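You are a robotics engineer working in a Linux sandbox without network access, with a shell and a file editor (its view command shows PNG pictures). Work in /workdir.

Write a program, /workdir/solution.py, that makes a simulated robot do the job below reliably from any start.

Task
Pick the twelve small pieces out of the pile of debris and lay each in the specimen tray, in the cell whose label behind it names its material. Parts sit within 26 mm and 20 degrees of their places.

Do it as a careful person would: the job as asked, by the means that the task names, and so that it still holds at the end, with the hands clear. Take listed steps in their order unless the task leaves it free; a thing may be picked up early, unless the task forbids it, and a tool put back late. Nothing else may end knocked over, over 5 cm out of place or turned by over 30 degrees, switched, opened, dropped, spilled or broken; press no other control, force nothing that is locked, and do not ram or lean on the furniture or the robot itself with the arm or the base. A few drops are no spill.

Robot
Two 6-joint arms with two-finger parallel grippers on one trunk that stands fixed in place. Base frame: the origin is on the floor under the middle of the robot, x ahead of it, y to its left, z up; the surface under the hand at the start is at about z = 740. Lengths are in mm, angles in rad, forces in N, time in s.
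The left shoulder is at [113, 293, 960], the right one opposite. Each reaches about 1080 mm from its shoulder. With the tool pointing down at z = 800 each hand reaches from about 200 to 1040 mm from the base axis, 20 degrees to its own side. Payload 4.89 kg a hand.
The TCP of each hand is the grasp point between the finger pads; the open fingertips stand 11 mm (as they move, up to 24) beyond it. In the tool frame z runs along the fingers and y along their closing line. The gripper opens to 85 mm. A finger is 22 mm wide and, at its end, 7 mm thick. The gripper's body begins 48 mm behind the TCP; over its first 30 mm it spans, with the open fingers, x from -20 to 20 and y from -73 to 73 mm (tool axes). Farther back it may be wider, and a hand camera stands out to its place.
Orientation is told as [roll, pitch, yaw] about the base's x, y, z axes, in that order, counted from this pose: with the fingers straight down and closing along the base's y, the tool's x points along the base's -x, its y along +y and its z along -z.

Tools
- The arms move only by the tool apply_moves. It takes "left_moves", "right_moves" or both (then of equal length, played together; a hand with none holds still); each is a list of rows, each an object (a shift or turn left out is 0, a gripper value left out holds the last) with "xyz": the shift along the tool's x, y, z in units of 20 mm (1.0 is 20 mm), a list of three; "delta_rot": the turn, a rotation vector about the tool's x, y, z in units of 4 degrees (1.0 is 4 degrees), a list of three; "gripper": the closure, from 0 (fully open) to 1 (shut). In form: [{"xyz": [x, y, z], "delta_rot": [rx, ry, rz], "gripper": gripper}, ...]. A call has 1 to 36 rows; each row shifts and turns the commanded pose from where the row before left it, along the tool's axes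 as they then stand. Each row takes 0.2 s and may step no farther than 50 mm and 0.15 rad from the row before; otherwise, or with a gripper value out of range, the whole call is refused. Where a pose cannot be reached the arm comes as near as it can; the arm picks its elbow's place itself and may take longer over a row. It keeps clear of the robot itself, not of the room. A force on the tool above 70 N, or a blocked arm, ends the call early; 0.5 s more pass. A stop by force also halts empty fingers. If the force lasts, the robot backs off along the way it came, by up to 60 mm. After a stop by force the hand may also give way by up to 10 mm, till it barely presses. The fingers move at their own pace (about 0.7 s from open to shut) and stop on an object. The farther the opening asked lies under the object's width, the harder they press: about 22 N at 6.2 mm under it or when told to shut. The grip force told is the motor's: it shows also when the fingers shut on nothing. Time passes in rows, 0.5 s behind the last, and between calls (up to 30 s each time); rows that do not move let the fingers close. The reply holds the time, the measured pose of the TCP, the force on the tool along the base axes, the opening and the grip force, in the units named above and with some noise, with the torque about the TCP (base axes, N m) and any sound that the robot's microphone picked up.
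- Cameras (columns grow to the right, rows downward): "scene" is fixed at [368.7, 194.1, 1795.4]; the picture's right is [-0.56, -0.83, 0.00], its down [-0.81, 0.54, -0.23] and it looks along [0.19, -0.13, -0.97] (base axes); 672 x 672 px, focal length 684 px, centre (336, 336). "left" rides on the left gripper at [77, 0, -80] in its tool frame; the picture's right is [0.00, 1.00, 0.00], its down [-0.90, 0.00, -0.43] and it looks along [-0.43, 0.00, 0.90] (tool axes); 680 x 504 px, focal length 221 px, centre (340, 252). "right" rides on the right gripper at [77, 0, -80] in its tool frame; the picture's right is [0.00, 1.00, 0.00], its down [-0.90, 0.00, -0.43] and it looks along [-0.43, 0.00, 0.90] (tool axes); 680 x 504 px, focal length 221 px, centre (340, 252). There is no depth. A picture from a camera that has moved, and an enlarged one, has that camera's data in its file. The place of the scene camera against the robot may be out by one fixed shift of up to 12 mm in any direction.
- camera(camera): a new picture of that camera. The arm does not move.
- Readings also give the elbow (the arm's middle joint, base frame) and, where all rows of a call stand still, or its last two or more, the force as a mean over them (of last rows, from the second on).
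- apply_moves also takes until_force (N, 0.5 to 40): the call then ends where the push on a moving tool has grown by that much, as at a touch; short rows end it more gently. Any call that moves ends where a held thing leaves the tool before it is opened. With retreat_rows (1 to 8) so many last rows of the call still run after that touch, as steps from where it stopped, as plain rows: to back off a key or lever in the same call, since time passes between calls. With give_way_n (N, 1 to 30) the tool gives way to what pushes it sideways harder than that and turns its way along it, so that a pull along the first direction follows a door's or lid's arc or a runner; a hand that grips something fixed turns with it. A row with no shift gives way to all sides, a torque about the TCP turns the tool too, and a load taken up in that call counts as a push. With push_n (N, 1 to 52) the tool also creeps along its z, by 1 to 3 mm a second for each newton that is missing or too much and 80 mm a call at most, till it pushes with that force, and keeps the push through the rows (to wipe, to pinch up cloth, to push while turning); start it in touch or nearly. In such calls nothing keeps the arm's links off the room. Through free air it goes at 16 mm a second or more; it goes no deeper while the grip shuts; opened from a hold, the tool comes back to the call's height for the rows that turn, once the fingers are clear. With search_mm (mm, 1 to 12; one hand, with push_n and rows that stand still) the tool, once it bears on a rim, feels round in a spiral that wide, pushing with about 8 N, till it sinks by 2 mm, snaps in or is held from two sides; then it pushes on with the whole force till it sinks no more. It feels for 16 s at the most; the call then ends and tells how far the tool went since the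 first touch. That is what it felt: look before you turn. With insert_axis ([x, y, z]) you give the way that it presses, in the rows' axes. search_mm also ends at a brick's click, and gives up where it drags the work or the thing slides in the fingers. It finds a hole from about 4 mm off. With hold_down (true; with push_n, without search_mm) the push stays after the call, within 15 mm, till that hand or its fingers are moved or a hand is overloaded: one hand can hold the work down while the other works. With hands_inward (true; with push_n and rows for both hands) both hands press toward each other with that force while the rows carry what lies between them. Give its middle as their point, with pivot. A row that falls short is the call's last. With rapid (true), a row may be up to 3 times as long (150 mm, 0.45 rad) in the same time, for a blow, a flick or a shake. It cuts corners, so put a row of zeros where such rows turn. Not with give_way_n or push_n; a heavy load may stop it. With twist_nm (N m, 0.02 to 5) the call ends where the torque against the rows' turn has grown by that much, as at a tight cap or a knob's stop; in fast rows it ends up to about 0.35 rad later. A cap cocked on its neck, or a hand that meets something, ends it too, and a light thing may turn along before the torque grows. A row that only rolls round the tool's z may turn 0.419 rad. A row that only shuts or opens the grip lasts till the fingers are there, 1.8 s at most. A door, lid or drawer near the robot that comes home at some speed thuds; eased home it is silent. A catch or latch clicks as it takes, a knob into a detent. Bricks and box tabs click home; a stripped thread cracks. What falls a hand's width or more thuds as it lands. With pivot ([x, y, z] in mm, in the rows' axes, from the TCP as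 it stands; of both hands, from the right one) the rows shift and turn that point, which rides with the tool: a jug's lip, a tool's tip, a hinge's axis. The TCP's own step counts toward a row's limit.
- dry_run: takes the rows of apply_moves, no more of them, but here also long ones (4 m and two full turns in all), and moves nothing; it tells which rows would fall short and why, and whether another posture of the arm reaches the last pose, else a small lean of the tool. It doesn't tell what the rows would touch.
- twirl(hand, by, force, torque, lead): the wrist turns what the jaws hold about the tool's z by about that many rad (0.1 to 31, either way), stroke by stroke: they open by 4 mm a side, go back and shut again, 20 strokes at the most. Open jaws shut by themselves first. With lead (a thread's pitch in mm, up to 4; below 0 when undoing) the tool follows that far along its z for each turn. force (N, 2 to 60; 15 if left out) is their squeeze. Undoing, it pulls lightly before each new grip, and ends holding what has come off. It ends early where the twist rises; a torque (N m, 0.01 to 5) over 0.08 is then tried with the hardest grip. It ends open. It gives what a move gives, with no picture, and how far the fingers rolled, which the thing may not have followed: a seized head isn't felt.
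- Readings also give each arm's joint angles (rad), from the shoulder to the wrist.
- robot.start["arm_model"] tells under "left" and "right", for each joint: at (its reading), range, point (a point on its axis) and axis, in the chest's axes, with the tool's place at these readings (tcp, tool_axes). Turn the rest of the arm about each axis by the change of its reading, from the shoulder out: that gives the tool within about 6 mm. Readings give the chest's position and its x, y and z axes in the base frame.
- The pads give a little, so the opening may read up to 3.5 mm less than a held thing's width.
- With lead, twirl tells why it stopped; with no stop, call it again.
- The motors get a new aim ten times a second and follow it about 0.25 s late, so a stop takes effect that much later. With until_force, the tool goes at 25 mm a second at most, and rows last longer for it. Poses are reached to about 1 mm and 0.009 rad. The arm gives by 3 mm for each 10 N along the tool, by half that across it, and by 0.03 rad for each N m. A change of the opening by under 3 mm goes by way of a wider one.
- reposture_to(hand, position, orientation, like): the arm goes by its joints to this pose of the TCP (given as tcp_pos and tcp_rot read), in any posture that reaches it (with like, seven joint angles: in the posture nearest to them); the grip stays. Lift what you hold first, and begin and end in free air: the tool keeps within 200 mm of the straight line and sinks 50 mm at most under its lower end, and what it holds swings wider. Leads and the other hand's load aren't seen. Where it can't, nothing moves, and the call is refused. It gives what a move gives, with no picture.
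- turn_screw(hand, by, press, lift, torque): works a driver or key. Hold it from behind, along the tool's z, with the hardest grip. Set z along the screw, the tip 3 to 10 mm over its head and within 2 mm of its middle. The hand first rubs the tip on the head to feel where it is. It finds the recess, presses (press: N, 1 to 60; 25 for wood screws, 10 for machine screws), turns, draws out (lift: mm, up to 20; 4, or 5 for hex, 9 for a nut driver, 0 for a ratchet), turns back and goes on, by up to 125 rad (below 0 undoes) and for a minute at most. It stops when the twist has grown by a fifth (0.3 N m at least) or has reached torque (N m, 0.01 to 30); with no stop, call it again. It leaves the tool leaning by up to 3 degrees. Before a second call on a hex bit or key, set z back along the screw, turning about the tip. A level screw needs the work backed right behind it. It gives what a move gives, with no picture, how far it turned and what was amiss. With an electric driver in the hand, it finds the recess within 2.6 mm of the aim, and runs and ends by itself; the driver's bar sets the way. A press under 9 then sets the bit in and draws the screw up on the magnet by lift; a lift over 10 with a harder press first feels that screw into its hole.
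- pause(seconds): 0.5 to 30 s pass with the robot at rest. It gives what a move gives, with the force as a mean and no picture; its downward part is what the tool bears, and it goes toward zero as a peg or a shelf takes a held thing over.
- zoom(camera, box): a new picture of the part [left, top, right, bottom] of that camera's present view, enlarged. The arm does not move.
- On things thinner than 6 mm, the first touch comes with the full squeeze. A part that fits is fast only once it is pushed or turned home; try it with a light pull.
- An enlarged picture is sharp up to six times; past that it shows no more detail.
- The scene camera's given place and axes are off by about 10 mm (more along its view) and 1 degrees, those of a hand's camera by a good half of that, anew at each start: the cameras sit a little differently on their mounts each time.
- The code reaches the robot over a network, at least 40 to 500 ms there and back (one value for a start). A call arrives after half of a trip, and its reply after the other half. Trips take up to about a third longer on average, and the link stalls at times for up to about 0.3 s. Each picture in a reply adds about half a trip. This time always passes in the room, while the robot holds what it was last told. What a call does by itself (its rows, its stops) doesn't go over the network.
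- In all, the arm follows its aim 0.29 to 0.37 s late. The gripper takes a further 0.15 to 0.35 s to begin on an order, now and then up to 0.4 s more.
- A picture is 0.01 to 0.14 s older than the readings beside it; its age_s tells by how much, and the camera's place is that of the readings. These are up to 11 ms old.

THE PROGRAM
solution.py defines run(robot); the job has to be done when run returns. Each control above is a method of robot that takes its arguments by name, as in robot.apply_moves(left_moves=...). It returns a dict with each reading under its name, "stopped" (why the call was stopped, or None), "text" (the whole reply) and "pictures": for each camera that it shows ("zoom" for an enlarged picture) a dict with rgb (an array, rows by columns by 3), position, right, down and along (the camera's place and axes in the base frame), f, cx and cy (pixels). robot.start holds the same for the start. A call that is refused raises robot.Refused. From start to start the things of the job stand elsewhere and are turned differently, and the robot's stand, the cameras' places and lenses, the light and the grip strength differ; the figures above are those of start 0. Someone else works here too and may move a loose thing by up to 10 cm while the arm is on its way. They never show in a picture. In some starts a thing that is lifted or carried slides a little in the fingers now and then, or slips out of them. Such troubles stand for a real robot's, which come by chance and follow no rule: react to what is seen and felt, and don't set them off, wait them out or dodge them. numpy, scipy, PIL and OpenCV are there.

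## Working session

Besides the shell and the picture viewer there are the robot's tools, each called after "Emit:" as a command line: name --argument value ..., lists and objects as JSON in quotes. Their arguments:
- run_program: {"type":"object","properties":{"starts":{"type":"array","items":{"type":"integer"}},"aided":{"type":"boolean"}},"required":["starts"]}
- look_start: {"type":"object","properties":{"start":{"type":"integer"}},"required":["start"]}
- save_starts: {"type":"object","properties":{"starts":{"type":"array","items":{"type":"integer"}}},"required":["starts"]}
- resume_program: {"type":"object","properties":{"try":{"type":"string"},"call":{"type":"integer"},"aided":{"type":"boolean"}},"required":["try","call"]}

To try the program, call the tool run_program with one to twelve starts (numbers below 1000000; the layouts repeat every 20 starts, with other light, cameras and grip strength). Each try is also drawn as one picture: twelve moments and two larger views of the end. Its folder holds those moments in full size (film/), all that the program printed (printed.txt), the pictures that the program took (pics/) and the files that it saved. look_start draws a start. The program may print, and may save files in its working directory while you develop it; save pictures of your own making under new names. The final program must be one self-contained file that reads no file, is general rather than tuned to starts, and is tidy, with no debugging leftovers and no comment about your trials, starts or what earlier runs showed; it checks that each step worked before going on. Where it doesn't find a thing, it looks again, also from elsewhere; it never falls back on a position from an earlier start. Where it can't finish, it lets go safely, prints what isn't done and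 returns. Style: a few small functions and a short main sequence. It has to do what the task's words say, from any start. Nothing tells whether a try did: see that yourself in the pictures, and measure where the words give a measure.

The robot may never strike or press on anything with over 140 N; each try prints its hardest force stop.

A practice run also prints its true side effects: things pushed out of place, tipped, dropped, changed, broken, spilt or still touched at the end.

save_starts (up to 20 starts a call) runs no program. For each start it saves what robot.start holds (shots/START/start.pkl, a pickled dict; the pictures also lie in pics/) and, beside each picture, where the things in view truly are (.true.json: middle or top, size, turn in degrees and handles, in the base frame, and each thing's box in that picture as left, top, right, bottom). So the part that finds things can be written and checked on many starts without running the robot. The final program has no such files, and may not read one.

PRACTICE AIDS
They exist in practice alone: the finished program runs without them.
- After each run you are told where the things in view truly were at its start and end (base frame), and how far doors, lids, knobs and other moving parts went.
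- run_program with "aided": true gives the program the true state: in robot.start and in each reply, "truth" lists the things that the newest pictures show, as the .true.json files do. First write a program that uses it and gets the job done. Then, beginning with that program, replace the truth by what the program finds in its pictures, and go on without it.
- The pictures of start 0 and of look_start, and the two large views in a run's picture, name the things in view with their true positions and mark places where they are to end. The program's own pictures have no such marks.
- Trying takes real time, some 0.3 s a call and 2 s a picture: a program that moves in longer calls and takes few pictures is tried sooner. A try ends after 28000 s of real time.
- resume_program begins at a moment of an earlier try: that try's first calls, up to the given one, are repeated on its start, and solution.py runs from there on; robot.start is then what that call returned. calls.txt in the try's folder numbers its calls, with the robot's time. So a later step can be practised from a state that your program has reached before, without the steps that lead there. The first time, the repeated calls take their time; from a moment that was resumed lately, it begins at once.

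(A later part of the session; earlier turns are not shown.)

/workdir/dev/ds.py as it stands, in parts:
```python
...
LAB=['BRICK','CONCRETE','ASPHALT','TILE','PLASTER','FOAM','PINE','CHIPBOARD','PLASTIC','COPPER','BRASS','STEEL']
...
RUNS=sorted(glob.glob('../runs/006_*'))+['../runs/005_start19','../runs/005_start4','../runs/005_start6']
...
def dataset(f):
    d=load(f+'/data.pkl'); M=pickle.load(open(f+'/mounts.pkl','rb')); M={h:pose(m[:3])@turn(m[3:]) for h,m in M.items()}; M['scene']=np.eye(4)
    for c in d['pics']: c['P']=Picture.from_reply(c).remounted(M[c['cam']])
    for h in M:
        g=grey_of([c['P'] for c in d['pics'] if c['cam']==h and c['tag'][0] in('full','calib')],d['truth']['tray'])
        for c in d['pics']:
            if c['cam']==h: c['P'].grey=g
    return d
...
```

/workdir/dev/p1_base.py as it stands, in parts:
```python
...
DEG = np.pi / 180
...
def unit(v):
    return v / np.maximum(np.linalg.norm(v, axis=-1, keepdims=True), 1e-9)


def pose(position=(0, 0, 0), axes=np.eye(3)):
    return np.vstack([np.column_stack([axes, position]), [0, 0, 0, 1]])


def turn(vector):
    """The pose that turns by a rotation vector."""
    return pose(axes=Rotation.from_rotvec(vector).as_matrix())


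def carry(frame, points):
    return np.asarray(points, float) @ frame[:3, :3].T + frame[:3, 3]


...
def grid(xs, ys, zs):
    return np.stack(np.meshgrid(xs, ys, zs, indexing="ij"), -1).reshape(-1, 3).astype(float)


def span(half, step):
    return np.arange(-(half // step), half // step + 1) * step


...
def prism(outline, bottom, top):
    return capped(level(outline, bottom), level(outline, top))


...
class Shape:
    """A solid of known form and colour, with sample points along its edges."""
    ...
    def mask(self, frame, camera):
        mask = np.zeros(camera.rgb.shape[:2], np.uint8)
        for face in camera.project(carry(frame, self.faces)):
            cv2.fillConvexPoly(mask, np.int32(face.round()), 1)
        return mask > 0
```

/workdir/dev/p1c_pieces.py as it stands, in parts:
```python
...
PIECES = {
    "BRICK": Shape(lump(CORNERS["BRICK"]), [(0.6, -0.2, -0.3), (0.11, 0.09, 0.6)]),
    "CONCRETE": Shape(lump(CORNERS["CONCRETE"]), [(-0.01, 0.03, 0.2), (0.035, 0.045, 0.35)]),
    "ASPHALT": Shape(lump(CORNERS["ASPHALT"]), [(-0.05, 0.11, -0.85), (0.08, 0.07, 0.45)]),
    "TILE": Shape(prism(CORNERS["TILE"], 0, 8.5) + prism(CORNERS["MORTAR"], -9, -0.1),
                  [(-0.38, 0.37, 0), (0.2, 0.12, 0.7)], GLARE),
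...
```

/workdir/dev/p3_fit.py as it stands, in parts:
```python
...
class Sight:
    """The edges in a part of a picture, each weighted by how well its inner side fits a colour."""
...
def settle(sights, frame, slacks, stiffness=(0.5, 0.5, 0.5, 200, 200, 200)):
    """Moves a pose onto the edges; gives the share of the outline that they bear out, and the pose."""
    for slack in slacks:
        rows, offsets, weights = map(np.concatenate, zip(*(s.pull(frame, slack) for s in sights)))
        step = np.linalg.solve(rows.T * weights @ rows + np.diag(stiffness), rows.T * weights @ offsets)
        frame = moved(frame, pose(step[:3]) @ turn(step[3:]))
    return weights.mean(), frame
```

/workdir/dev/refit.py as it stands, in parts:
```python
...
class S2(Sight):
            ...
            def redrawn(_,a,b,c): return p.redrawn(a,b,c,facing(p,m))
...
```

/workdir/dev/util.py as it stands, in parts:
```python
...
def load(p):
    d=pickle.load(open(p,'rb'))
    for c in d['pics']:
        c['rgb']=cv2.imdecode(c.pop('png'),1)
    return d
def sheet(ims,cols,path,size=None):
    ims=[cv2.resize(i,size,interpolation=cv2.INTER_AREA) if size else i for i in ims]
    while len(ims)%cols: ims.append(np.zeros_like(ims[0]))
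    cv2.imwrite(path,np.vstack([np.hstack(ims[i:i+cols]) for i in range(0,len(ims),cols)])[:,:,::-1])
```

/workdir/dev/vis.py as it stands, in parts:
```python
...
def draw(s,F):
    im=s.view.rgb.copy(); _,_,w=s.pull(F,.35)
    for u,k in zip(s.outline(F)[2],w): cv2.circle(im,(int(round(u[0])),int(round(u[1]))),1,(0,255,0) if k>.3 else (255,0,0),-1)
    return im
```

```bash
cd /workdir/dev; cat p4_arm.py p5_cal.py spy.py; cat p1b_corners.py | cut -c1-200
```

```text
# ---------------------------------------------------------------- the arms

LENS = pose([77, 0, -80]) @ turn(-25.54 * DEG * Y) @ turn(90 * DEG * Z)  # in the tool's frame


def tool_pose(position, yaw=0.0, lean=(0, 0, 0)):
    return pose(position) @ turn(lean) @ turn(yaw * Z) @ pose(axes=DOWN)


def zoom(robot, name, camera, middle, half):
    """An enlarged picture of what lies within half mm of a point."""
    size = 2 * camera.centre + 1
    reach = half * camera.f / ((middle - camera.eye) @ camera.frame[:3, 2]) * size / size[1]
    reach = np.minimum(abs(reach), size / 2)
    centre = np.clip(camera.project(middle), reach, size - reach)
    box = [int(v) for v in (*(centre - reach), *(centre + reach))]
    return Picture.from_reply(robot.zoom(camera=name, box=box)["pictures"]["zoom"])


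class Arm:
    """One arm with its gripper and its camera."""

    def __init__(self, robot, side):
        self.robot, self.side, self.sign = robot, side, 1 if side == "left" else -1
        self.base = np.array([60, 420 * self.sign, 960])
        self.reading, self.mount, self.grey = robot.start, np.eye(4), None

    @property
    def tool(self):
        axes = Rotation.from_euler("xyz", self.reading[self.side + "_tcp_rot"]).as_matrix()
        return pose(self.reading[self.side + "_tcp_pos"], axes @ DOWN)

    @property
    def opening(self):
        return self.reading[self.side + "_grip_width"]

    def posture(self, tools):
        """For tool poses: the arm's stretch, the last joint's twist, the heading, the wrist's joints."""
        wrist = tools[..., :3, 3] - 242 * tools[..., :3, 2]
        x, y, _ = np.moveaxis(wrist - self.base, -1, 0)
        heading = np.arctan2(y, x) + self.sign * np.arcsin(np.minimum(1, 134 / np.hypot(x, y)))
        across = np.stack([-np.sin(heading), np.cos(heading), 0 * heading], -1)
        back = unit(np.cross(across, tools[..., :3, 2]))
        joints = np.stack([wrist, wrist + 100 * back, wrist + 100 * back + 134 * self.sign * across], -2)
        twist = np.arctan2((tools[..., :3, 1] * back).sum(-1), (tools[..., :3, 0] * back).sum(-1))
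        return np.linalg.norm(joints[..., 2, :] - self.base, axis=-1), twist, heading, joints

    def coordinates(self, tool):
        """Position, yaw and lean of a tool pose; the yaw counts on as the last joint does."""
        lean = unit(np.cross(tool[:3, 2], Z)) * np.arccos(np.clip(-tool[2, 2], -1, 1))
        upright = turn(-lean) @ tool
        _, twist, heading, _ = self.posture(tool)
        yaw = np.arctan2(-upright[0, 1], upright[1, 1])
        return np.r_[tool[:3, 3], yaw + 2 * np.pi * round((heading + twist - yaw) / (2 * np.pi)), lean]

    def move(self, *goals, step=45, opening=None, **guard):
        """Goes through the tool poses; tells whether it got to the end without being stopped."""
        rows, here = [], self.tool
        for goal in goals:
            start, end = self.coordinates(here), self.coordinates(goal)
            count = int(max(distance(here, goal) / step, np.linalg.norm((end - start)[3:]) / 0.12)) + 1
            for c in np.linspace(start, end, count + 1)[1:]:
                shift = np.linalg.inv(here) @ tool_pose(c[:3], c[3], c[4:])
                spin = Rotation.from_matrix(shift[:3, :3]).as_rotvec() / (4 * DEG)
                rows.append({"xyz": list(shift[:3, 3] / 20), "delta_rot": list(spin)})
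                here = here @ shift
        rows += [{"xyz": [0, 0, 0]} for _ in range(2)]
        if opening is not None:
            rows[0]["gripper"] = float(np.clip(1 - opening / 85, 0, 1))
        for first in range(0, len(rows), 36):
            self.reading = self.robot.apply_moves(**{self.side + "_moves": rows[first:first + 36]}, **guard)
            if self.reading["stopped"]:
                return False
        return True

    def look(self, middle, half):
        camera = Picture(None, self.tool @ LENS @ self.mount, 221, np.array([339.5, 251.5]))
        return zoom(self.robot, self.side, camera, middle, half).remounted(self.mount, self.grey)

    def viewpoint(self, middle, offset, yaw=0.0, lean=(0, 0, 0)):
        """The tool pose that has a point at an offset in its frame, leant outward as far as need be."""
        outward = unit(np.cross(middle - self.base, Z))
        for extra in np.arange(0, 0.8, 0.15):
            tool = tool_pose(middle, yaw, lean + extra * outward) @ pose(np.negative(offset))
            if self.posture(tool)[0] < 800:
                break
        return tool
# ---------------------------------------------------------------- calibrating a hand camera

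CALIBRATION_VIEWS = [((40, -80, 160), 0, (0, 0, 0)), ((90, 80, 160), 0, (0, 0, 0)),
                     ((50, 0, 170), 1.1, (0.35, -0.15, 0)), ((50, 0, 130), -1.1, (-0.35, -0.15, 0)),
                     ((20, 0, 180), 0, (0, -0.35, 0))]


def shared_features(pictures, middle):
    """For each pair of pictures, the rays to features that both show, in the cameras' own axes."""
    sift, features = cv2.SIFT_create(2500, enable_precise_upscale=True), []
    for picture in pictures:
        flat = picture.redrawn(middle, 170, 0.6)
        shown = cv2.erode(np.uint8(flat.rgb.all(2)), np.ones((9, 9)))
        points, marks = sift.detectAndCompute(cv2.cvtColor(flat.rgb, cv2.COLOR_RGB2GRAY), shown)
        pixels = cv2.KeyPoint_convert(points)
        features.append((picture.frame, pixels, marks, flat.rays(pixels) @ picture.frame[:3, :3]))
    for (a, pixels_a, marks_a, rays_a), (b, pixels_b, marks_b, rays_b) in combinations(features, 2):
        near = np.uint8(cdist(pixels_a, pixels_b) < 75)
        pairs = [m[0] for m in cv2.BFMatcher().knnMatch(marks_a, marks_b, 2, mask=near)
                 if len(m) == 2 and m[0].distance < 0.7 * m[1].distance]
        yield a, rays_a[[m.queryIdx for m in pairs]], b, rays_b[[m.trainIdx for m in pairs]]


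def fit_mount(pictures, middle):
    """The correction of the camera's place that makes the rays to shared features meet."""
    pairs = list(shared_features(pictures, middle))

    def misses(x):
        mount, gaps = pose(x[:3]) @ turn(x[3:] / 300), []
        for a, rays_a, b, rays_b in pairs:
            a, b = a @ mount, b @ mount
            u, v, base = rays_a @ a[:3, :3].T, rays_b @ b[:3, :3].T, (b - a)[:3, 3]
            gaps.append(250 * np.cross(u, v) @ base
                        / np.linalg.norm(np.c_[np.cross(u, base), np.cross(v, base)], axis=1))
        return np.concatenate(gaps)

    x = np.zeros(6)
    for scale in (3, 0.3):
        x = least_squares(misses, x, loss="cauchy", f_scale=scale).x
    return pose(x[:3]) @ turn(x[3:] / 300), (abs(misses(x)) < 0.3).sum()
# ---- development only: records every call and picture
import pickle,time
class Spy:
    def __init__(s,r): s.r=r; s.start=r.start; s.Refused=r.Refused; s.pics=[]; s.tag=('x',); s.truth={}; s.out=open('log.txt','w'); s.n=0; s.note(r.start)
    def note(s,r):
        for t in r.get('truth') or []: s.truth[t['name']]=t
    def say(s,*a): print(*a,file=s.out,flush=True)
    def __getattr__(s,name):
        def call(**kw):
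            r=getattr(s.r,name)(**kw); s.note(r); s.n+=1
            if name in('zoom','camera'):
                c=dict(next(iter(r['pictures'].values()))); c['png']=cv2.imencode('.png',c.pop('rgb'))[1]
                s.pics.append(dict(c,tag=s.tag,cam=kw['camera'],truth=r.get('truth'),n=s.n)); s.say(s.n,'pic',len(s.pics)-1,kw,s.tag)
            else:
                h='left' if 'left_moves' in kw or kw.get('hand')=='left' else 'right'
                s.say(s.n,name,h,len(kw.get(h+'_moves',[])),{k:v for k,v in kw.items() if 'moves' not in k},'t',r['t'],r[h+'_tcp_pos'],r[h+'_tcp_rot'],'F',r[h+'_ft_force'],'w',r[h+'_grip_width'],r[h+'_grasp_force'],r['stopped'],[l for l in r['text'].split('\n') if 'sound' in l or 'short' in l])
            return r
        return call
    def save(s,**kw): pickle.dump(dict(pics=s.pics,truth=s.truth,**kw),open('data.pkl','wb'))
# Corners of the broken pieces about their middles: x, y, z of the lumps, x, y of the flat ones.
CORNERS = {
    "BRICK": [22.2, 7.6, -15, 16.7, 14.1, -15, -16.6, 14.6, -15, -22.6, 8.8, -15, -20.9, -11.5, -15, -15.5,
        -15.7, -15, 15.6, -14.2, -15, 22.5, -10.1, -15, 21.8, 10.4, -4.8, 15, 15.3, -5.3, -17.6, 15.4, -5.9,
        -24.8, 9.5, -8.5, -22.6, -11.7, -5.1, -16.3, -16.2, -5.3, 17.3, -15.6, -6, 23.3, -10.6, -5.1, 21.6,
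        10.1, 6.2, 14.8, 15.3, 5, -17, 14.9, 5.2, -21.6, 8.3, 5.9, -23.1, -12.3, 5.5, -16.5, -16.5, 6.6,
        17.7, -15.9, 5.7, 24.1, -10.9, 4.4, 14, 6, 14, 9.2, 9.4, 13.8, -10, 8.8, 13.9, -12.9, 4.9, 14.2,
        -13, -7.5, 14.4, -10.1, -9.9, 14.5, 11, -9.9, 14.4, 14.5, -6.3, 14.1],
    "CONCRETE": [21.4, 11.3, -15, 14.8, 15.7, -15, -15.4, 17.2, -15, -19.3, 9.2, -15, -20.8, -12.7, -15,
        -14.5, -14.1, -15, 16.5, -15.5, -15, 20, -9.7, -15, 22.9, 12.1, -6.2, 15.4, 17.4, -6.7, -17, 18.2,
        -6.2, -22.4, 10.9, -5.6, -23.2, -12.9, -7.2, -15.6, -16.7, -5.3, 17.4, -16.3, -5.4, 22.4, -9.9,
        -5.9, 22.7, 11.8, 7.2, 15.1, 16.9, 5.7, -16.3, 17.7, 6.5, -21, 10.4, 5.1, -21.7, -12.2, 7.8, -15.3,
        -16.7, 6.6, 17.3, -16.4, 7.8, 22.3, -10.2, 6.4, 14.9, 8.3, 13.6, 9.9, 11.2, 14, -9, 10.8, 14.5,
        -13.2, 7.1, 14.1, -13, -8.6, 14.2, -9.4, -9.1, 14.4, 10.8, -10.5, 14.2, 14.1, -6.1, 13.7],
    "ASPHALT": [18.7, 10.8, -13, 12.6, 15.1, -13, -14.5, 15.5, -13, -19.1, 8.6, -13, -18.4, -10.5, -13,
        -13.1, -14.5, -13, 15.6, -15.2, -13, 19.8, -9.4, -13, 20.3, 11.3, -5.1, 14.9, 17.8, -5.9, -16.4, 16,
        -5, -21.2, 9.9, -6.6, -20.8, -11.9, -5.2, -15.1, -16.5, -5.7, 21.2, -10.2, -4.7, 20.2, 11.5, 5.2,
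        14.1, 16.9, 6, -16.3, 16.5, 6.2, -20, 9.4, 4, -21.1, -12, 6.3, -15, -16.6, 5.3, 15.5, -14.8, 5.7,
        21.5, -10, 6.2, 11.6, 8.2, 12.3, 9.5, 9.4, 12.5, -10.4, 10.3, 12.6, -12.6, 6.2, 12.4, -13.4, -7.1,
        12.4, -9.5, -9.3, 12.1, 10.2, -9.5, 12.3, 12.3, -8.8, 12.2],
    "PLASTER": [18.6, 9.8, -11.5, 12.3, 14, -11.5, -14.4, 14, -11.5, -18.9, 8, -11.5, -20.3, -11.3, -11.5,
        -13.9, -14.5, -11.5, 14.6, -14.1, -11.5, 19.4, -8.9, -11.5, 22.1, 11.2, -4.4, 13.8, 15.2, -5.4,
        -17.7, 15.8, -5, -21.3, 8.7, -4.7, -21.5, -11.9, -4.6, -15, -15.9, -4.4, 17.5, -15.5, -5.5, 21.1,
        -9.3, -4.3, 22.2, 11.2, 5.8, 13.3, 14.9, 4.9, -15.4, 14.2, 5.1, -22.2, 8.9, 4.1, -21.3, -11.8, 4.6,
        -14.5, -15.3, 5.8, 15.7, -14.3, 4.1, 21.2, -9.5, 4.2, 14.1, 6.6, 11.1, 8.6, 9.9, 10.9, -10.5, 8.9,
        10.8, -14.2, 5.5, 11.2, -12.7, -7, 11.1, -9.4, -9.9, 10.9, 9.9, -8.9, 11.2, 14.3, -6.7, 11.2],
    "FOAM": [22.1, 12.1, -16, 13.5, 16.5, -16, -16.4, 16.3, -16, -21.3, 10.8, -16, -21.6, -11.9, -16, -15.3,
        -15.8, -16, 17.4, -15.9, -16, 20.1, -10, -16, 23.6, 12.9, -6.7, 14.1, 16.9, -5.8, -17.7, 17.2, -5.4,
        -23.9, 10.9, -7.5, -22.7, -12.6, -5.7, -16.1, -17.4, -5.8, 18, -18.4, -8.6, 22.9, -11.5, -6.2, 23.7,
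        13.1, 8.1, 13.9, 17, 8.2, -18.4, 18.3, 4.8, -22.9, 10.3, 5.5, -23, -12.8, 5.9, -17.2, -18.1, 8.4,
        16.7, -17.2, 4.6, 22.6, -11.2, 8.2, 14.5, 11.8, 14.8, 9.2, 11.7, 15.3, -10.7, 10.8, 15.7, -14, 6.8,
        15.7, -15.1, -8.3, 16.1, -11.2, -9.3, 15.4, 9.7, -9.9, 14.9, 14.4, -6.8, 15],
    "TILE": [22.9, 5.6, 12, 16.5, -22.7, 16.6, -22.7, -17, 20, -17.1],
    "MORTAR": [19.2, 9.2, 12.7, 14.3, -14.7, 14.8, -18, 8.6, -19.7, -11.2, -14.3, -14.9, 14.8, -15.4, 19,
        -9],
    "PINE": [25.7, 3.5, 21.5, 8.4, 23.1, 14, 0.6, 13, -22.3, 14, -23, 8.8, -25.7, 4.4, -19.7, 0.5, -17,
        -3.3, -19.3, -13.7, -1.6, -13, 16, -13.4, 14.3, -8.3, 20.9, 0.3],
    "CHIPBOARD": [22.6, -3.4, 16.9, 6.8, 12.4, 17.6, 0.3, 17.3, -11.1, 18, -12.1, 14, -16.6, 8.2, -19.6,
        1.8, -22.8, -1.8, -19.5, -10.1, -18.2, -18, 0.2, -18.1, 9.4, -18.4, 15.3, -10.3],
}
```

```bash
cd /workdir/dev; cat exp1.py; echo ------; cat exp2.py; echo -----; cat trayf.py; echo ------; cat vis.py ds.py util.py
```

```text
NAMES=['brick lump','concrete lump','asphalt lump','tile shard','plaster chunk','insulation chunk','pine stub','chipboard corner','waste pipe ring','copper elbow','brass fitting','rusty nut']
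W=[32,34,33,34,30,36,27,36,40,22,30,30]
def run(robot):
    robot=Spy(robot); arms={s:Arm(robot,s) for s in('left','right')}; tools={}
    park=lambda a:a.move(tool_pose([380,560*a.sign,1130]))
    try:
        for a in arms.values(): park(a)
        robot.tag=('full',); robot.camera(camera='scene')
        tray=np.array([450,50,740.])
        for a in arms.values():
            c=tray+[70,130*a.sign,0]; pics=[]
            for i,v in enumerate(CALIBRATION_VIEWS):
                a.move(a.viewpoint(c,*v)); robot.tag=('calib',i); pics.append(a.look(c,120))
            a.mount,n=fit_mount(pics,c); robot.say('mount',a.mount.round(3),n); park(a)
        tray=np.array(robot.truth['specimen tray']['centre']); T0=dict(robot.truth)
        for k,n in enumerate(NAMES):
            t=T0[n]; c=np.array(t['centre']); a=arms['left' if c[1]>50 else 'right']; b=arms['right' if c[1]>50 else 'left']
            yaw=t['yaw']*DEG; off=np.zeros(3); flip=1
            if k==11: yaw+=np.pi/2
            if k==9: off=np.array([-16,-9,0]); c=c+turn(Z*yaw)[:3,:3]@[-3.7,2.5,0]
            if k==10: yaw+=np.pi/2
            if k>=10: yaw=t['yaw']*DEG+(0 if k==10 else np.pi/2)
            if abs((yaw+np.pi)%(2*np.pi)-np.pi)>2.4: yaw+=np.pi; off=-off; flip=-1
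            G=tool_pose(np.r_[c[:2],t['foot_top_z'][0]+4+24 if k!=9 else 768]+turn(Z*yaw)[:3,:3]@off,yaw)
            robot.say('=====',n,G[:3,3])
            a.move(pose([0,0,90])@G,opening=W[k]+12); robot.tag=(n,'C'); a.look(c,45)
            a.move(pose([0,0,35])@G); a.move(G,step=5,until_force=5)
            a.reading=robot.apply_moves(**{a.side+'_moves':[{'gripper':1.0}]})
            a.move(pose([0,0,60])@G,step=15); robot.tag=(n,'H'); a.look(carry(a.tool,[0,0,12]),45); tools[len(robot.pics)-1]=a.tool
            if k<6:
                P=np.array([620,50,1000.]); s=b.sign
                a.move(tool_pose(P))
                V=tool_pose(P,0,[-s*65*DEG,0,0])@pose(-np.array([60,-s*85,75]))
                b.move(pose([0,s*100,0])@V,V)
                for lean in (0,35):
                    for y in (-150,-100,-50,0,50,100,150)[::1 if lean else -1]:
                        a.move(tool_pose(P,y*DEG,[s*lean*DEG,0,0])@pose([0,0,-12]))
                        robot.tag=(n,'U',lean,y); b.look(P,45); tools[len(robot.pics)-1]=a.tool
                b.move(pose([0,s*100,0])@V); park(b)
            cell=tray+[33.5 if k<6 else -48.5,67*(2.5-k%6),0]; cell[2]=748+28
            D=tool_pose(cell+(flip*np.array([-16,-9,0]) if k==9 else 0),np.pi/2 if k==11 else 0)
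            a.move(pose([0,0,50])@D); robot.tag=(n,'H2'); a.look(carry(a.tool,[0,0,12]),45); tools[len(robot.pics)-1]=a.tool
            a.move(pose([0,0,30])@D); a.move(pose([0,0,4])@D,step=5,until_force=5); a.move(pose([0,0,-5])@D,step=1,until_force=3)
            a.reading=robot.apply_moves(**{a.side+'_moves':[{'gripper':1-(W[k]+6)/85}]})
            a.move(pose([0,0,80])@D,step=15); robot.tag=(n,'P'); a.look(cell-[0,0,15],45)
            robot.say(robot.truth[n]); park(a)
    finally: robot.save(tools=tools,mounts={s:a.mount for s,a in arms.items()})
------
def run(robot):
    robot=Spy(robot); a=Arm(robot,'left'); Arm(robot,'right').move(tool_pose([380,-560,1130]))
    for name,c,yaw in (('back',[483.5,83.5],0),('front',[401.5,83.5],0),('frontx',[401.5,83.5],np.pi/2),('diag',[401.5,83.5],np.pi/4),('table',[330,150],0)):
        out=[]
        for w in ((0,30,36,39,42,45,48,51,54) if name!='table' else (0,20,40,50,60,70,85)):
            T=lambda z:tool_pose([*c,z],yaw)
            a.move(T(800),opening=w); a.move(T(795)); a.move(T(745),step=1.5,until_force=3)
            out.append((round(a.opening,1),a.tool[2,3].round(1).item(),(a.tool[:2,3]-c).round(1).tolist()))
            a.move(T(800))
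        robot.say('RES',name,out)
    print(a.reading['stopped'],robot.r.apply_moves(left_moves=[{'xyz':[0,0,0.3]}]*12,until_force=3)['text'])
-----
LABELS=np.array([(x,y) for x in (74.5,-7.5) for y in 67*(2.5-np.arange(6))])
def spot_tray(c,centre,half,mm,yaws):
    g=np.arange(-half,half,1.); X,Y=np.meshgrid(centre[0]+g,centre[1]+g,indexing='ij')
    im=cv2.remap(c['rgb'][...,2],proj(c,np.dstack([X,Y,0*X+764])).astype(np.float32),None,cv2.INTER_LINEAR,borderMode=cv2.BORDER_REPLICATE)
    im=cv2.resize(np.log(np.float32(cv2.dilate(im,np.ones((3,3))))+20),None,fx=1/mm,fy=1/mm,interpolation=cv2.INTER_AREA)
    t=np.zeros((480,480),np.float32)
    for x,y in LABELS+240: t[round(x-8):round(x+8),round(y-31.5):round(y+31.5)]=1
    t=t-cv2.GaussianBlur(t,(0,0),10); im=im-cv2.GaussianBlur(im,(0,0),10/mm)
    im=im/(np.sqrt(cv2.GaussianBlur(im**2,(0,0),20/mm))+.1)
    best=[]
    for a in yaws:
        k=cv2.resize(cv2.warpAffine(t,cv2.getRotationMatrix2D((239.5,239.5),a,1),(480,480)),None,fx=1/mm,fy=1/mm,interpolation=cv2.INTER_AREA)
        m=cv2.filter2D(im,-1,k/abs(k).sum(),borderType=cv2.BORDER_CONSTANT); i,j=np.unravel_index(m.argmax(),m.shape)
        best.append((float(m.max()),a,centre[0]-half+i*mm,centre[1]-half+j*mm))
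    return max(best),best
------
for f in ('p1_base.py','p1b_corners.py','p1c_pieces.py','p2_cam.py','p3_fit.py','p3b_loc.py','ds.py'): exec(open(f).read())
def draw(s,F):
    im=s.view.rgb.copy(); _,_,w=s.pull(F,.35)
    for u,k in zip(s.outline(F)[2],w): cv2.circle(im,(int(round(u[0])),int(round(u[1]))),1,(0,255,0) if k>.3 else (255,0,0),-1)
    return im
# dataset helpers (exec after the vision parts)
import pickle,glob,time,sys
from util import load,sheet
from mot import NAMES
LAB=['BRICK','CONCRETE','ASPHALT','TILE','PLASTER','FOAM','PINE','CHIPBOARD','PLASTIC','COPPER','BRASS','STEEL']
N2L=dict(zip(NAMES,LAB)); L2N=dict(zip(LAB,NAMES))
RUNS=sorted(glob.glob('../runs/006_*'))+['../runs/005_start19','../runs/005_start4','../runs/005_start6']
def grey_of(pics,tray):
    pts=grid(span(130,6),span(250,6),[0]); pts=pts[(abs(pts[:,0])>100)|(abs(pts[:,1])>220)]+tray
    out=[]
    for p in pics:
        u=np.int32(p.project(pts).round()); u=u[(u>=0).all(1)&(u<p.rgb.shape[1::-1]).all(1)]; out.append(p.rgb[u[:,1],u[:,0]])
    return np.median(np.vstack(out),0)
def dataset(f):
    d=load(f+'/data.pkl'); M=pickle.load(open(f+'/mounts.pkl','rb')); M={h:pose(m[:3])@turn(m[3:]) for h,m in M.items()}; M['scene']=np.eye(4)
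    for c in d['pics']: c['P']=Picture.from_reply(c).remounted(M[c['cam']])
    for h in M:
        g=grey_of([c['P'] for c in d['pics'] if c['cam']==h and c['tag'][0] in('full','calib')],d['truth']['tray'])
        for c in d['pics']:
            if c['cam']==h: c['P'].grey=g
    return d
def true_pose(t):
    T=pose(np.r_[t['centre'][:2],np.mean(t['foot_top_z']) if not t['tilt'] else t['centre'][2]])@turn(Z*t['yaw']*DEG)
    return T@pose([-3.7,2.5,0]) if 'elbow' in t['name'] else T
import pickle,cv2,numpy as np
def load(p):
    d=pickle.load(open(p,'rb'))
    for c in d['pics']:
        c['rgb']=cv2.imdecode(c.pop('png'),1)
    return d
def sheet(ims,cols,path,size=None):
    ims=[cv2.resize(i,size,interpolation=cv2.INTER_AREA) if size else i for i in ims]
    while len(ims)%cols: ims.append(np.zeros_like(ims[0]))
    cv2.imwrite(path,np.vstack([np.hstack(ims[i:i+cols]) for i in range(0,len(ims),cols)])[:,:,::-1])
```

View /workdir/start0/pics/000_scene.png

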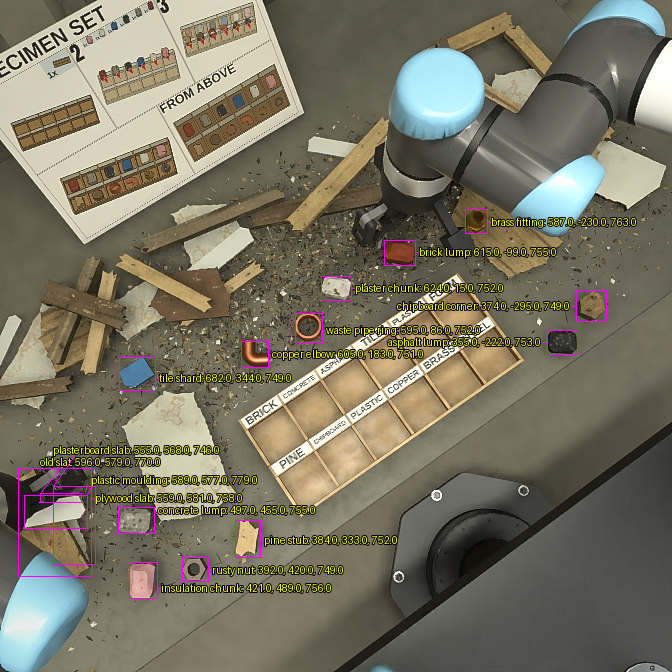

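```bash
cd /workdir/dev; export OMP_NUM_THREADS=1 OPENBLAS_NUM_THREADS=1; cat > t_a.py <<'E'
exec(open('vis.py').read())
d=dataset(RUNS[0]); print(d['truth'].keys()); print(d['truth']['tray'])
for c in d['pics'][:24]: print(c['tag'],c['cam'],c['rgb'].shape,round(c['f']),np.round(c['position']))
ims=[c['rgb'] for c in d['pics'] if c['tag'][0] in('tray',)]+[c['rgb'] for c in d['pics'] if c['tag'][0] in('full',)]+[c['rgb'] for c in d['pics'] if c['tag'][0]=='calib'][:1]
sheet(ims,2,'a.png',(680,504))
E
python t_a.py; python -c "
import pickle
d=pickle.load(open('../runs/008_start20/data.pkl','rb'))
for k,v in d['truth'].items(): print(k,v)
" | cut -c1-220 | grep -v -e lump -e chunk
```

```text
dict_keys(['brick lump', 'concrete lump', 'asphalt lump', 'tile shard', 'plaster chunk', 'insulation chunk', 'pine stub', 'chipboard corner', 'waste pipe ring', 'copper elbow', 'brass fitting', 'rusty nut', 'hardboard slab', 'long pine slat', 'old slat', 'plastic moulding', 'faced slab', 'plywood slab', 'tray', 'specimen tray', 'plasterboard slab'])
[416. -52. 740.]
('full',) scene (672, 672, 3) 614 [ 250.  -12. 1863.]
('tile', -480) scene (672, 672, 3) 1314 [ 250.  -12. 1863.]
('tile', -160) scene (672, 672, 3) 1318 [ 250.  -12. 1863.]
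('tile', 160) scene (672, 672, 3) 1322 [ 250.  -12. 1863.]
('tile', 480) scene (672, 672, 3) 1327 [ 250.  -12. 1863.]
('calib', 0) right (504, 680, 3) 484 [ 452. -106.  979.]
('calib', 1) right (504, 680, 3) 444 [ 500. -262.  980.]
('calib', 2) right (504, 680, 3) 496 [ 438. -290.  960.]
('calib', 3) right (504, 680, 3) 423 [443. -89. 926.]
('calib', 4) right (504, 680, 3) 543 [ 343. -181.  964.]
('tray',) right (504, 680, 3) 338 [ 389.  -91. 1033.]
('brick lump', 'A') right (504, 680, 3) 697 [ 536. -200.  924.]
('brick lump', 'B') right (504, 680, 3) 764 [ 501. -331.  924.]
('brick lump', 'C') right (504, 680, 3) 1004 [ 508. -327.  916.]
('asphalt lump', 'A') right (504, 680, 3) 702 [ 342. -388.  922.]
('asphalt lump', 'B') right (504, 680, 3) 768 [ 309. -518.  923.]
('asphalt lump', 'C') right (504, 680, 3) 987 [ 303. -377.  912.]
('tile shard', 'A') right (504, 680, 3) 711 [576.  48. 921.]
('tile shard', 'B') right (504, 680, 3) 764 [545. -82. 918.]
('tile shard', 'C') right (504, 680, 3) 990 [500.  27. 908.]
('plaster chunk', 'A') right (504, 680, 3) 697 [ 590. -100.  920.]
('plaster chunk', 'B') right (504, 680, 3) 754 [ 559. -231.  919.]
('plaster chunk', 'C') right (504, 680, 3) 1010 [564. -90. 915.]
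('chipboard corner', 'A') right (504, 680, 3) 710 [ 344. -249.  921.]
tile shard {'name': 'tile shard', 'centre': [482.0, 17.0, 757.0], 'size': [46.0, 34.0, 18.0], 'yaw': 0.0, 'tilt': 0, 'foot_top_z': [748.0, 765.0]}
pine stub {'name': 'pine stub', 'centre': [402.0, 218.0, 760.0], 'size': [52.0, 28.0, 24.0], 'yaw': 0.0, 'tilt': 0, 'foot_top_z': [748.0, 772.0]}
chipboard corner {'name': 'chipboard corner', 'centre': [402.0, 151.0, 757.0], 'size': [46.0, 37.0, 19.0], 'yaw': 0.0, 'tilt': 0, 'foot_top_z': [748.0, 767.0]}
waste pipe ring {'name': 'waste pipe ring', 'centre': [401.0, 84.0, 760.0], 'size': [40.0, 40.0, 24.0], 'yaw': 0.0, 'tilt': 0, 'foot_top_z': [748.0, 772.0]}
copper elbow {'name': 'copper elbow', 'centre': [400.0, 23.0, 759.0], 'size': [48.0, 46.0, 31.0], 'yaw': 173.0, 'tilt': 0, 'foot_top_z': [744.0, 774.0]}
brass fitting {'name': 'brass fitting', 'centre': [401.0, -51.0, 762.0], 'size': [35.0, 30.0, 28.0], 'yaw': 0.0, 'tilt': 0, 'foot_top_z': [748.0, 776.0]}
rusty nut {'name': 'rusty nut', 'centre': [401.0, -118.0, 757.0], 'size': [30.0, 35.0, 18.0], 'yaw': 0.0, 'tilt': 0, 'foot_top_z': [748.0, 766.0]}
plastic moulding {'name': 'plastic moulding', 'centre': [589.0, 577.0, 779.0], 'size': [177.0, 32.0, 6.0], 'yaw': -115.0, 'tilt': 0, 'foot_top_z': [776.0, 782.0]}
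old slat {'name': 'old slat', 'centre': [596.0, 579.0, 770.0], 'size': [168.0, 35.0, 12.0], 'yaw': -109.0, 'tilt': 0, 'foot_top_z': [764.0, 776.0]}
plasterboard slab {'name': 'plasterboard slab', 'centre': [555.0, 568.0, 746.0], 'size': [160.0, 94.0, 12.0], 'yaw': -13.0, 'tilt': 0, 'foot_top_z': [740.0, 752.0]}
plywood slab {'name': 'plywood slab', 'centre': [559.0, 581.0, 758.0], 'size': [176.0, 84.0, 12.0], 'yaw': -1.0, 'tilt': 0, 'foot_top_z': [752.0, 764.0]}
specimen tray {'name': 'specimen tray', 'centre': [449.0, 50.0, 752.0], 'size': [407.0, 169.0, 24.0], 'yaw': -90.0, 'tilt': 0, 'foot_top_z': [740.0, 764.0]}
long pine slat {'name': 'long pine slat', 'centre': [772.0, -100.0, 756.0], 'size': [255.0, 35.0, 12.0], 'yaw': -74.0, 'tilt': 5, 'foot_top_z': [743.0, 770.0]}
hardboard slab {'name': 'hardboard slab', 'centre': [741.0, 210.0, 761.0], 'size': [130.0, 82.0, 6.0], 'yaw': -119.0, 'tilt': 0, 'foot_top_z': [758.0, 764.0]}
faced slab {'name': 'faced slab', 'centre': [529.0, -468.0, 746.0], 'size': [152.0, 100.0, 12.0], 'yaw': -151.0, 'tilt': 0, 'foot_top_z': [740.0, 752.0]}
```

View /workdir/dev/a.png

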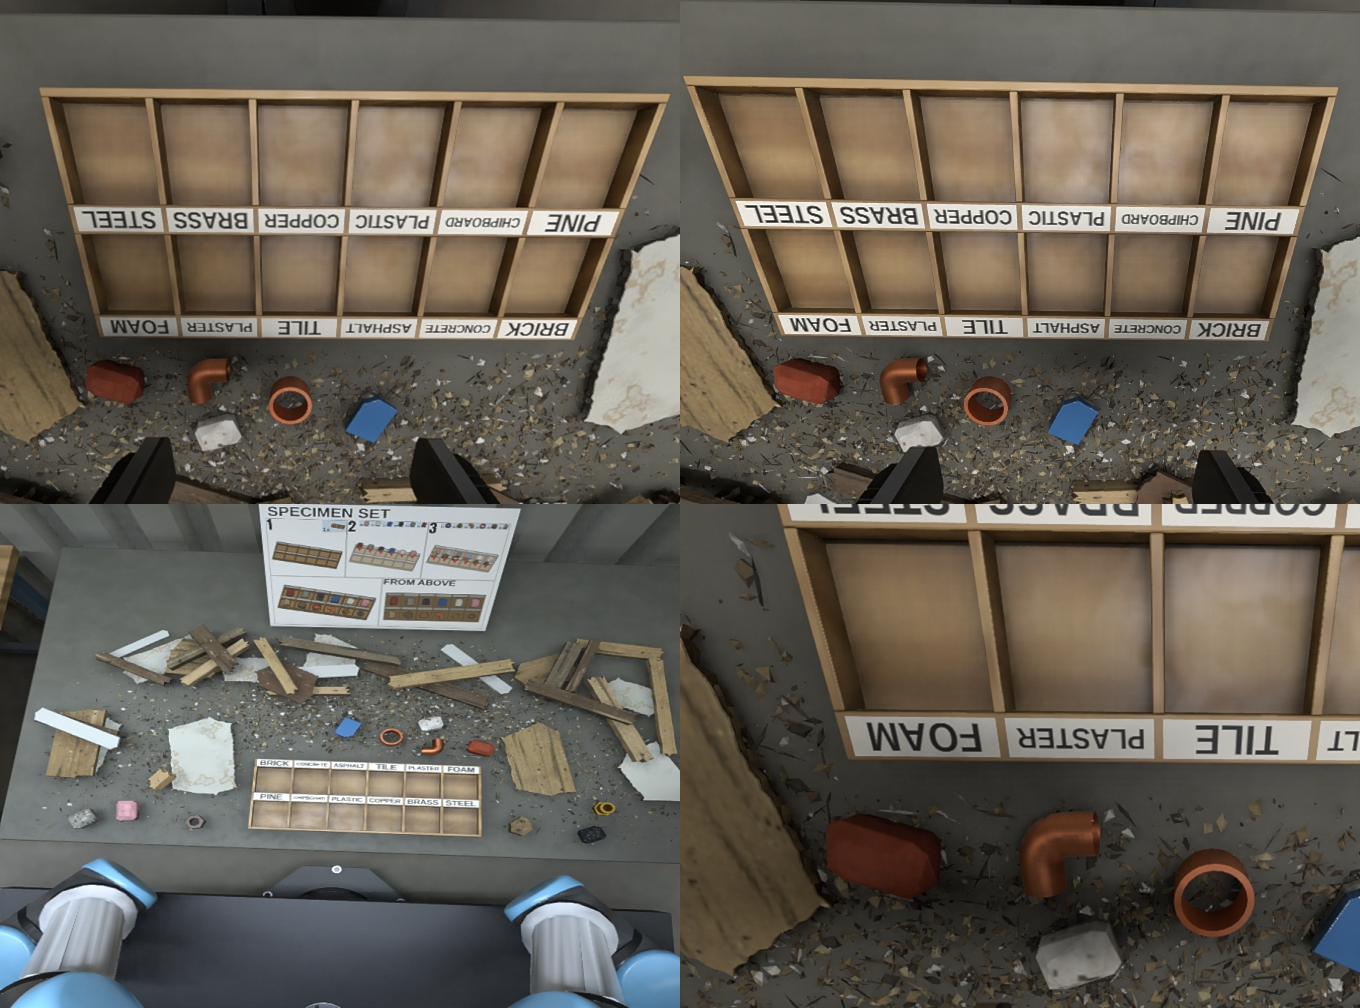

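```bash
cd /workdir/dev; export OMP_NUM_THREADS=1 OPENBLAS_NUM_THREADS=1; cat > p6_tray.py <<'E'
# ---------------------------------------------------------------- the tray

# The tray's frame lies in the middle of its top, with x toward the back.
TRAY_HEIGHT, CELL_DEPTH, TRAY_HALF, CELL_HALF = 24, 16, (84.5, 203.5), 30.5
CELLS = grid([33.5, -48.5], 67 * (2.5 - np.arange(6)), [-CELL_DEPTH])
LABEL_PLACES = CELLS + [41, 0, CELL_DEPTH]
LABEL = np.array([[8, 31.5], [-8, 31.5], [-8, -31.5], [8, -31.5]])
LABELS = Shape([face for place in LABEL_PLACES for face in prism(LABEL + place[:2], -0.2, 0)],
               [(0, 0, 0.6), (0.15, 0.15, 0.5)], spacing=4)


def spot_tray(picture, middle, half):
    """The tray's rough pose: where the pattern of white labels best matches the picture."""
    def detail(image):
        image = cv2.resize(np.float32(image), None, fx=0.25, fy=0.25, interpolation=cv2.INTER_AREA)
        return image - cv2.GaussianBlur(image, (0, 0), 2.5)

    flat, stencil = picture.redrawn(middle, half, 1), picture.redrawn(middle, 230, 1)
    image = detail(np.log(cv2.dilate(flat.rgb[..., 2], np.ones((3, 3))) + 20.0))
    image /= np.sqrt(cv2.GaussianBlur(image ** 2, (0, 0), 5)) + 0.1
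    matches = []
    for yaw in span(88, 2) * DEG:
        pattern = detail(LABELS.mask(pose(middle) @ turn(yaw * Z), stencil))
        _, match, _, (column, row) = cv2.minMaxLoc(cv2.filter2D(image, -1, pattern / abs(pattern).sum()))
        matches.append((match, yaw, half - 4 * column - 2, 4 * row + 2 - half))
    _, yaw, x, y = max(matches)
    return pose(middle + [x, y, 0]) @ turn(yaw * Z)


def fit_tray(pictures, tray):
    """Refines a rough pose of the tray, keeping it level; gives the share of edges found too."""
    sights = [Sight(picture, LABELS, tray[:3, 3], 240, 0.5) for picture in pictures]
    return settle(sights, tray, np.geomspace(4, 0.6, 16), (1, 1, 1, 1e12, 1e12, 1e3))


def lettering(ink):
    """A word's ink, cut out and brought to one size, as a vector of unit length."""
    x, y, width, height = cv2.boundingRect(np.uint8(ink > 0.5 * ink.max()))
    ink = cv2.resize(np.float32(ink[y:y + height, x:x + width]), (96, 16), interpolation=cv2.INTER_AREA)
    ink = cv2.GaussianBlur(ink, (0, 0), 1.5, sigmaY=1)
    return unit((ink - ink.mean()).ravel())


def typeset(word):
    page = Image.new("L", (500, 80))
    ImageDraw.Draw(page).text((10, 5), word, 255, ImageFont.load_default(56), stroke_width=1)
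    return np.array(page)


def read_labels(pictures, tray):
    """The floor of the cell for each material, from the words on the labels."""
    axes, words = tray[:3, :3] @ np.c_[-Y, -X, -Z], []
    for place in carry(tray, LABEL_PLACES):
        label = np.mean([picture.redrawn(place, 30.5, 0.25, axes).rgb[96:-96] for picture in pictures], (0, 3))
        words.append(lettering(np.percentile(label, 90) - label))
    match = np.array([lettering(typeset(name)) for name in PIECES]) @ np.transpose(words)
    global MATCH; MATCH=match
    return {name: tray @ pose(CELLS[k]) for name, k in zip(PIECES, linear_sum_assignment(-match)[1])}


def tray_heights(tray, points):
    """How high the tray stands above the table at these points."""
    local = carry(np.linalg.inv(tray), points)[..., :2]
    pitch = (CELLS[0] - CELLS[7])[:2]
    in_cell = (abs((local - CELLS[0, :2] + pitch / 2) % pitch - pitch / 2) < CELL_HALF).all(-1)
    return (abs(local) < np.add(TRAY_HALF, 1)).all(-1) * (
        TRAY_HEIGHT - CELL_DEPTH * (in_cell & (abs(local) < np.subtract(TRAY_HALF, 2)).all(-1)))
E
cat > t_tray.py <<'E'
exec(open('vis.py').read()); exec(open('p6_tray.py').read())
np.set_printoptions(precision=2,suppress=True,linewidth=170)
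for f in RUNS:
    d=dataset(f); T=np.array(d['truth']['tray'])+[0,0,24]; t0=time.time()
    full=[c['P'] for c in d['pics'] if c['tag'][0]=='full'][0]
    r=spot_tray(full,np.array([600,0,764.]),600); t1=time.time()
    s,F=fit_tray([full],r)
    o=[f[-7:],'scene',r[:3,3]-T,round(s,2),F[:3,3]-T,round(np.arctan2(F[1,0],F[0,0])/DEG,1),round(t1-t0,1)]
    for h in('left','right'):
        ov=[c['P'] for c in d['pics'] if c['tag'][0]=='tray' and c['cam']==h]; ca=[c['P'] for c in d['pics'] if c['tag'][0]=='calib' and c['cam']==h]
        r=spot_tray(ov[0],F[:3,3]*[1,1,0]+[0,0,764],280); s,G=fit_tray(ov+ca,r)
        cells=read_labels(ov,G); ok=all(np.allclose(cells[n],G@pose(CELLS[k])) for k,n in enumerate(LAB))
        m=np.diag(MATCH); off=(MATCH-9*np.eye(12)).max(0)
        o+=['\n   ',h,r[:3,3]-T,round(s,2),G[:3,3]-T,round(np.arctan2(G[1,0],G[0,0])/DEG,2),ok,m.min().round(2),(m-off).min().round(2),LAB[(m-off).argmin()]]
    print(*o,round(time.time()-t0,1))
E
python t_tray.py
```

```text
start21 scene [2. 2. 0.] 0.34 [0.3  0.55 6.35] -0.2 3.1 
    left [-17.7    2.55   0.  ] 0.3 [-16.46   2.43   0.22] 0.06 True 0.77 0.51 ASPHALT 
    right [-13.7    2.55   0.  ] 0.25 [-16.27   2.33   0.57] -0.06 True 0.69 0.49 ASPHALT 15.7
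start22 scene [-2.  2.  0.] 0.5 [-4.63  1.56 16.21] 0.6 1.5 
    left [13.37 11.56  0.  ] 0.33 [13.06  9.93  0.65] 0.03 True 0.17 0.1 ASPHALT 
    right [13.37 11.56  0.  ] 0.24 [11.97  9.59  0.1 ] 0.3 True 0.17 -0.1 TILE 9.2
start23 scene [-2.  2.  0.] 0.38 [  1.08  -0.22 -10.41] 0.3 1.9 
    left [-20.92 -10.22   0.  ] 0.31 [-20.21  -8.11   0.97] 0.07 True 0.7 0.49 ASPHALT 
    right [-20.92 -10.22   0.  ] 0.24 [-20.59  -7.96  -0.36] -0.0 True 0.7 0.49 ASPHALT 7.0
start27 scene [-2. -2.  0.] 0.56 [ -1.88  -1.31 -22.22] -0.2 2.1 
    left [ 0.12 -3.31  0.  ] 0.34 [-2.23 -3.88  0.56] 0.03 True 0.72 0.47 ASPHALT 
    right [ 0.12 -3.31  0.  ] 0.4 [-2.13 -3.68  0.23] 0.01 True 0.76 0.49 PLASTER 7.0
start29 scene [-2. -2.  0.] 0.6 [ -1.51  -2.61 -12.37] -0.7 1.4 
    left [-19.51  -0.61   0.  ] 0.34 [-18.23  -0.02   0.  ] 0.04 True 0.77 0.5 PLASTER 
    right [-15.51  -0.61   0.  ] 0.32 [-18.23  -0.3    0.05] -0.0 True 0.76 0.5 PLASTER 6.4
start30 scene [2. 2. 0.] 0.56 [-2.65 -3.   18.87] 0.1 1.5 
    left [-12.65  -5.     0.  ] 0.35 [-14.93  -4.05   0.25] 0.03 True 0.8 0.55 ASPHALT 
    right [-12.65  -5.     0.  ] 0.29 [-14.99  -4.33  -0.32] 0.03 True 0.71 0.5 ASPHALT 6.5
start35 scene [-2. -2.  0.] 0.37 [-2.5  -0.26  3.28] 0.3 1.5 
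    left [11.5  13.74  0.  ] 0.37 [ 9.37 15.77  0.57] -0.04 True 0.63 0.49 CONCRETE 
    right [11.5  17.74  0.  ] 0.31 [ 9.53 15.91  0.54] -0.04 True 0.77 0.51 PLASTER 6.0
start38 scene [ 2. -2.  0.] 0.36 [-1.05 -4.14  5.13] 0.4 1.7 
    left [-11.05 -14.14   0.  ] 0.31 [-12.29 -14.29   0.38] -0.02 True 0.75 0.47 ASPHALT 
    right [-11.05 -14.14   0.  ] 0.34 [-12.08 -14.48  -0.07] -0.04 True 0.76 0.53 PLASTER 6.4Traceback (most recent call last):
  File "/workdir/dev/t_tray.py", line 11, in <module>
    r=spot_tray(ov[0],F[:3,3]*[1,1,0]+[0,0,764],280); s,G=fit_tray(ov+ca,r)
                ~~^^^
IndexError: list index out of range
```

```bash
cd /workdir/dev; export OMP_NUM_THREADS=1 OPENBLAS_NUM_THREADS=1; cat > t_b.py <<'E'
exec(open('vis.py').read()); exec(open('p6_tray.py').read())
np.set_printoptions(precision=2,suppress=True,linewidth=170)
ims=[]
for f in RUNS[:8]:
    d=dataset(f); print(f[-7:],np.array(d['truth']['specimen tray']['centre'])-d['truth']['tray']) if 'specimen tray' in d['truth'] else 0
d=dataset(RUNS[1]); T=np.array(d['truth']['specimen tray']['centre'])+[0,0,12]
ov=[c['P'] for c in d['pics'] if c['tag'][0]=='tray' and c['cam']=='left']; ca=[c['P'] for c in d['pics'] if c['tag'][0]=='calib' and c['cam']=='left']
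s,G=fit_tray(ov+ca,pose(T))
S=Sight(ov[0],LABELS,T,240,.5); im=draw(S,G)[:,280:680].transpose(1,0,2)[::-1]
axes=G[:3,:3]@np.c_[-Y,-X,-Z]
L=[ov[0].redrawn(p,30.5,.25,axes).rgb[96:-96] for p in carry(G,LABEL_PLACES)]
L=np.vstack([np.hstack(L[i:i+4]) for i in (0,4,8)])[:,:960]
cv2.imwrite('a.png',np.vstack([im,L])[:,:,::-1])
E
python t_b.py
```

```text
start21 [-16.   2.  12.]
start22 [14. 10. 12.]
start23 [-20.  -8.  12.]
start27 [-2. -4. 12.]
start29 [-18.   0.  12.]
start30 [-14.  -4.  12.]
start35 [10. 16. 12.]
start38 [-12. -14.  12.]
```

View /workdir/dev/a.png

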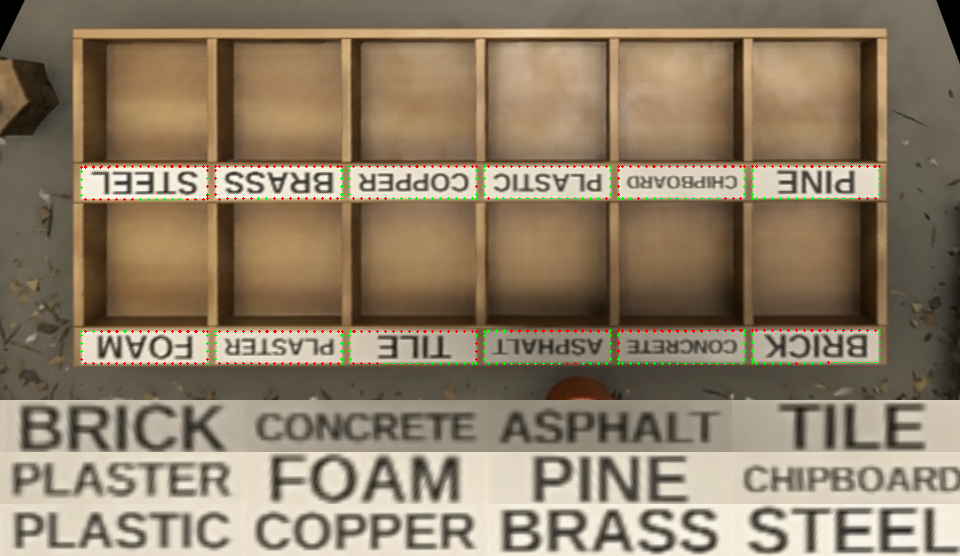

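```bash
cd /workdir/dev; export OMP_NUM_THREADS=1 OPENBLAS_NUM_THREADS=1; cat > t_b.py <<'E'
exec(open('vis.py').read()); exec(open('p6_tray.py').read())
np.set_printoptions(precision=2,suppress=True,linewidth=170)
for f in RUNS[:3]:
  d=dataset(f); T=np.array(d['truth']['specimen tray']['centre'])+[0,0,12]
  ov=[c['P'] for c in d['pics'] if c['tag'][0]=='tray' and c['cam']=='left']; ca=[c['P'] for c in d['pics'] if c['tag'][0]=='calib' and c['cam']=='left']
  for a,b in ((8,31.5),(7.5,31.5),(7,31.5),(7.5,31),(7.5,32),(8.5,31.5)):
    L=np.array([[a,b],[-a,b],[-a,-b],[a,-b]])
    LABELS = Shape([face for place in LABEL_PLACES for face in prism(L + place[:2], -0.2, 0)],[(0, 0, 0.6), (0.15, 0.15, 0.5)], spacing=4)
    s,G=fit_tray(ov+ca,pose(T)); s2,G2=fit_tray(ov,pose(T)); print(a,b,round(s,2),G[:3,3]-T,round(s2,2),G2[:3,3]-T)
E
python t_b.py
```

```text
8 31.5 0.3 [-0.5   0.4   0.26] 0.54 [-0.5   0.69  0.93]
7.5 31.5 0.25 [-1.44  0.47  0.37] 0.47 [-1.42  0.69  0.86]
7 31.5 0.23 [1.27 0.37 0.32] 0.35 [0.12 0.28 0.71]
7.5 31 0.21 [-1.41  0.77  0.02] 0.4 [-1.46  1.06  1.22]
7.5 32 0.24 [-1.49  0.43  0.46] 0.46 [-1.48  0.66  1.  ]
8.5 31.5 0.35 [-0.38  0.43  0.35] 0.68 [-0.34  0.69  0.96]
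8 31.5 0.34 [-0.94 -0.06  0.69] 0.44 [-2.55  0.09  0.32]
7.5 31.5 0.25 [-0.61 -0.36  0.66] 0.34 [-1.76 -0.52  0.46]
7 31.5 0.26 [ 1.56 -0.19 -0.21] 0.45 [ 0.64 -0.06  0.39]
7.5 31 0.22 [-0.35 -0.26  0.27] 0.32 [-1.65 -0.48  0.43]
7.5 32 0.25 [-0.68 -0.41  0.78] 0.34 [-1.76 -0.48  0.47]
8.5 31.5 0.4 [-0.88 -0.04  0.66] 0.53 [-1.53  0.04  1.17]
8 31.5 0.3 [-0.21 -0.15  0.94] 0.51 [-0.18 -0.1   1.14]
7.5 31.5 0.25 [-1.01 -0.12  1.09] 0.47 [-1.09 -0.11  0.97]
7 31.5 0.27 [-1.59 -0.09  1.1 ] 0.49 [-1.62 -0.12  0.89]
7.5 31 0.21 [-0.96  0.28  0.95] 0.39 [-1.03  0.2   0.35]
7.5 32 0.25 [-1.03 -0.2   1.2 ] 0.46 [-1.14 -0.15  1.08]
8.5 31.5 0.36 [-0.03 -0.13  1.03] 0.68 [ 0.07 -0.1   1.06]
```

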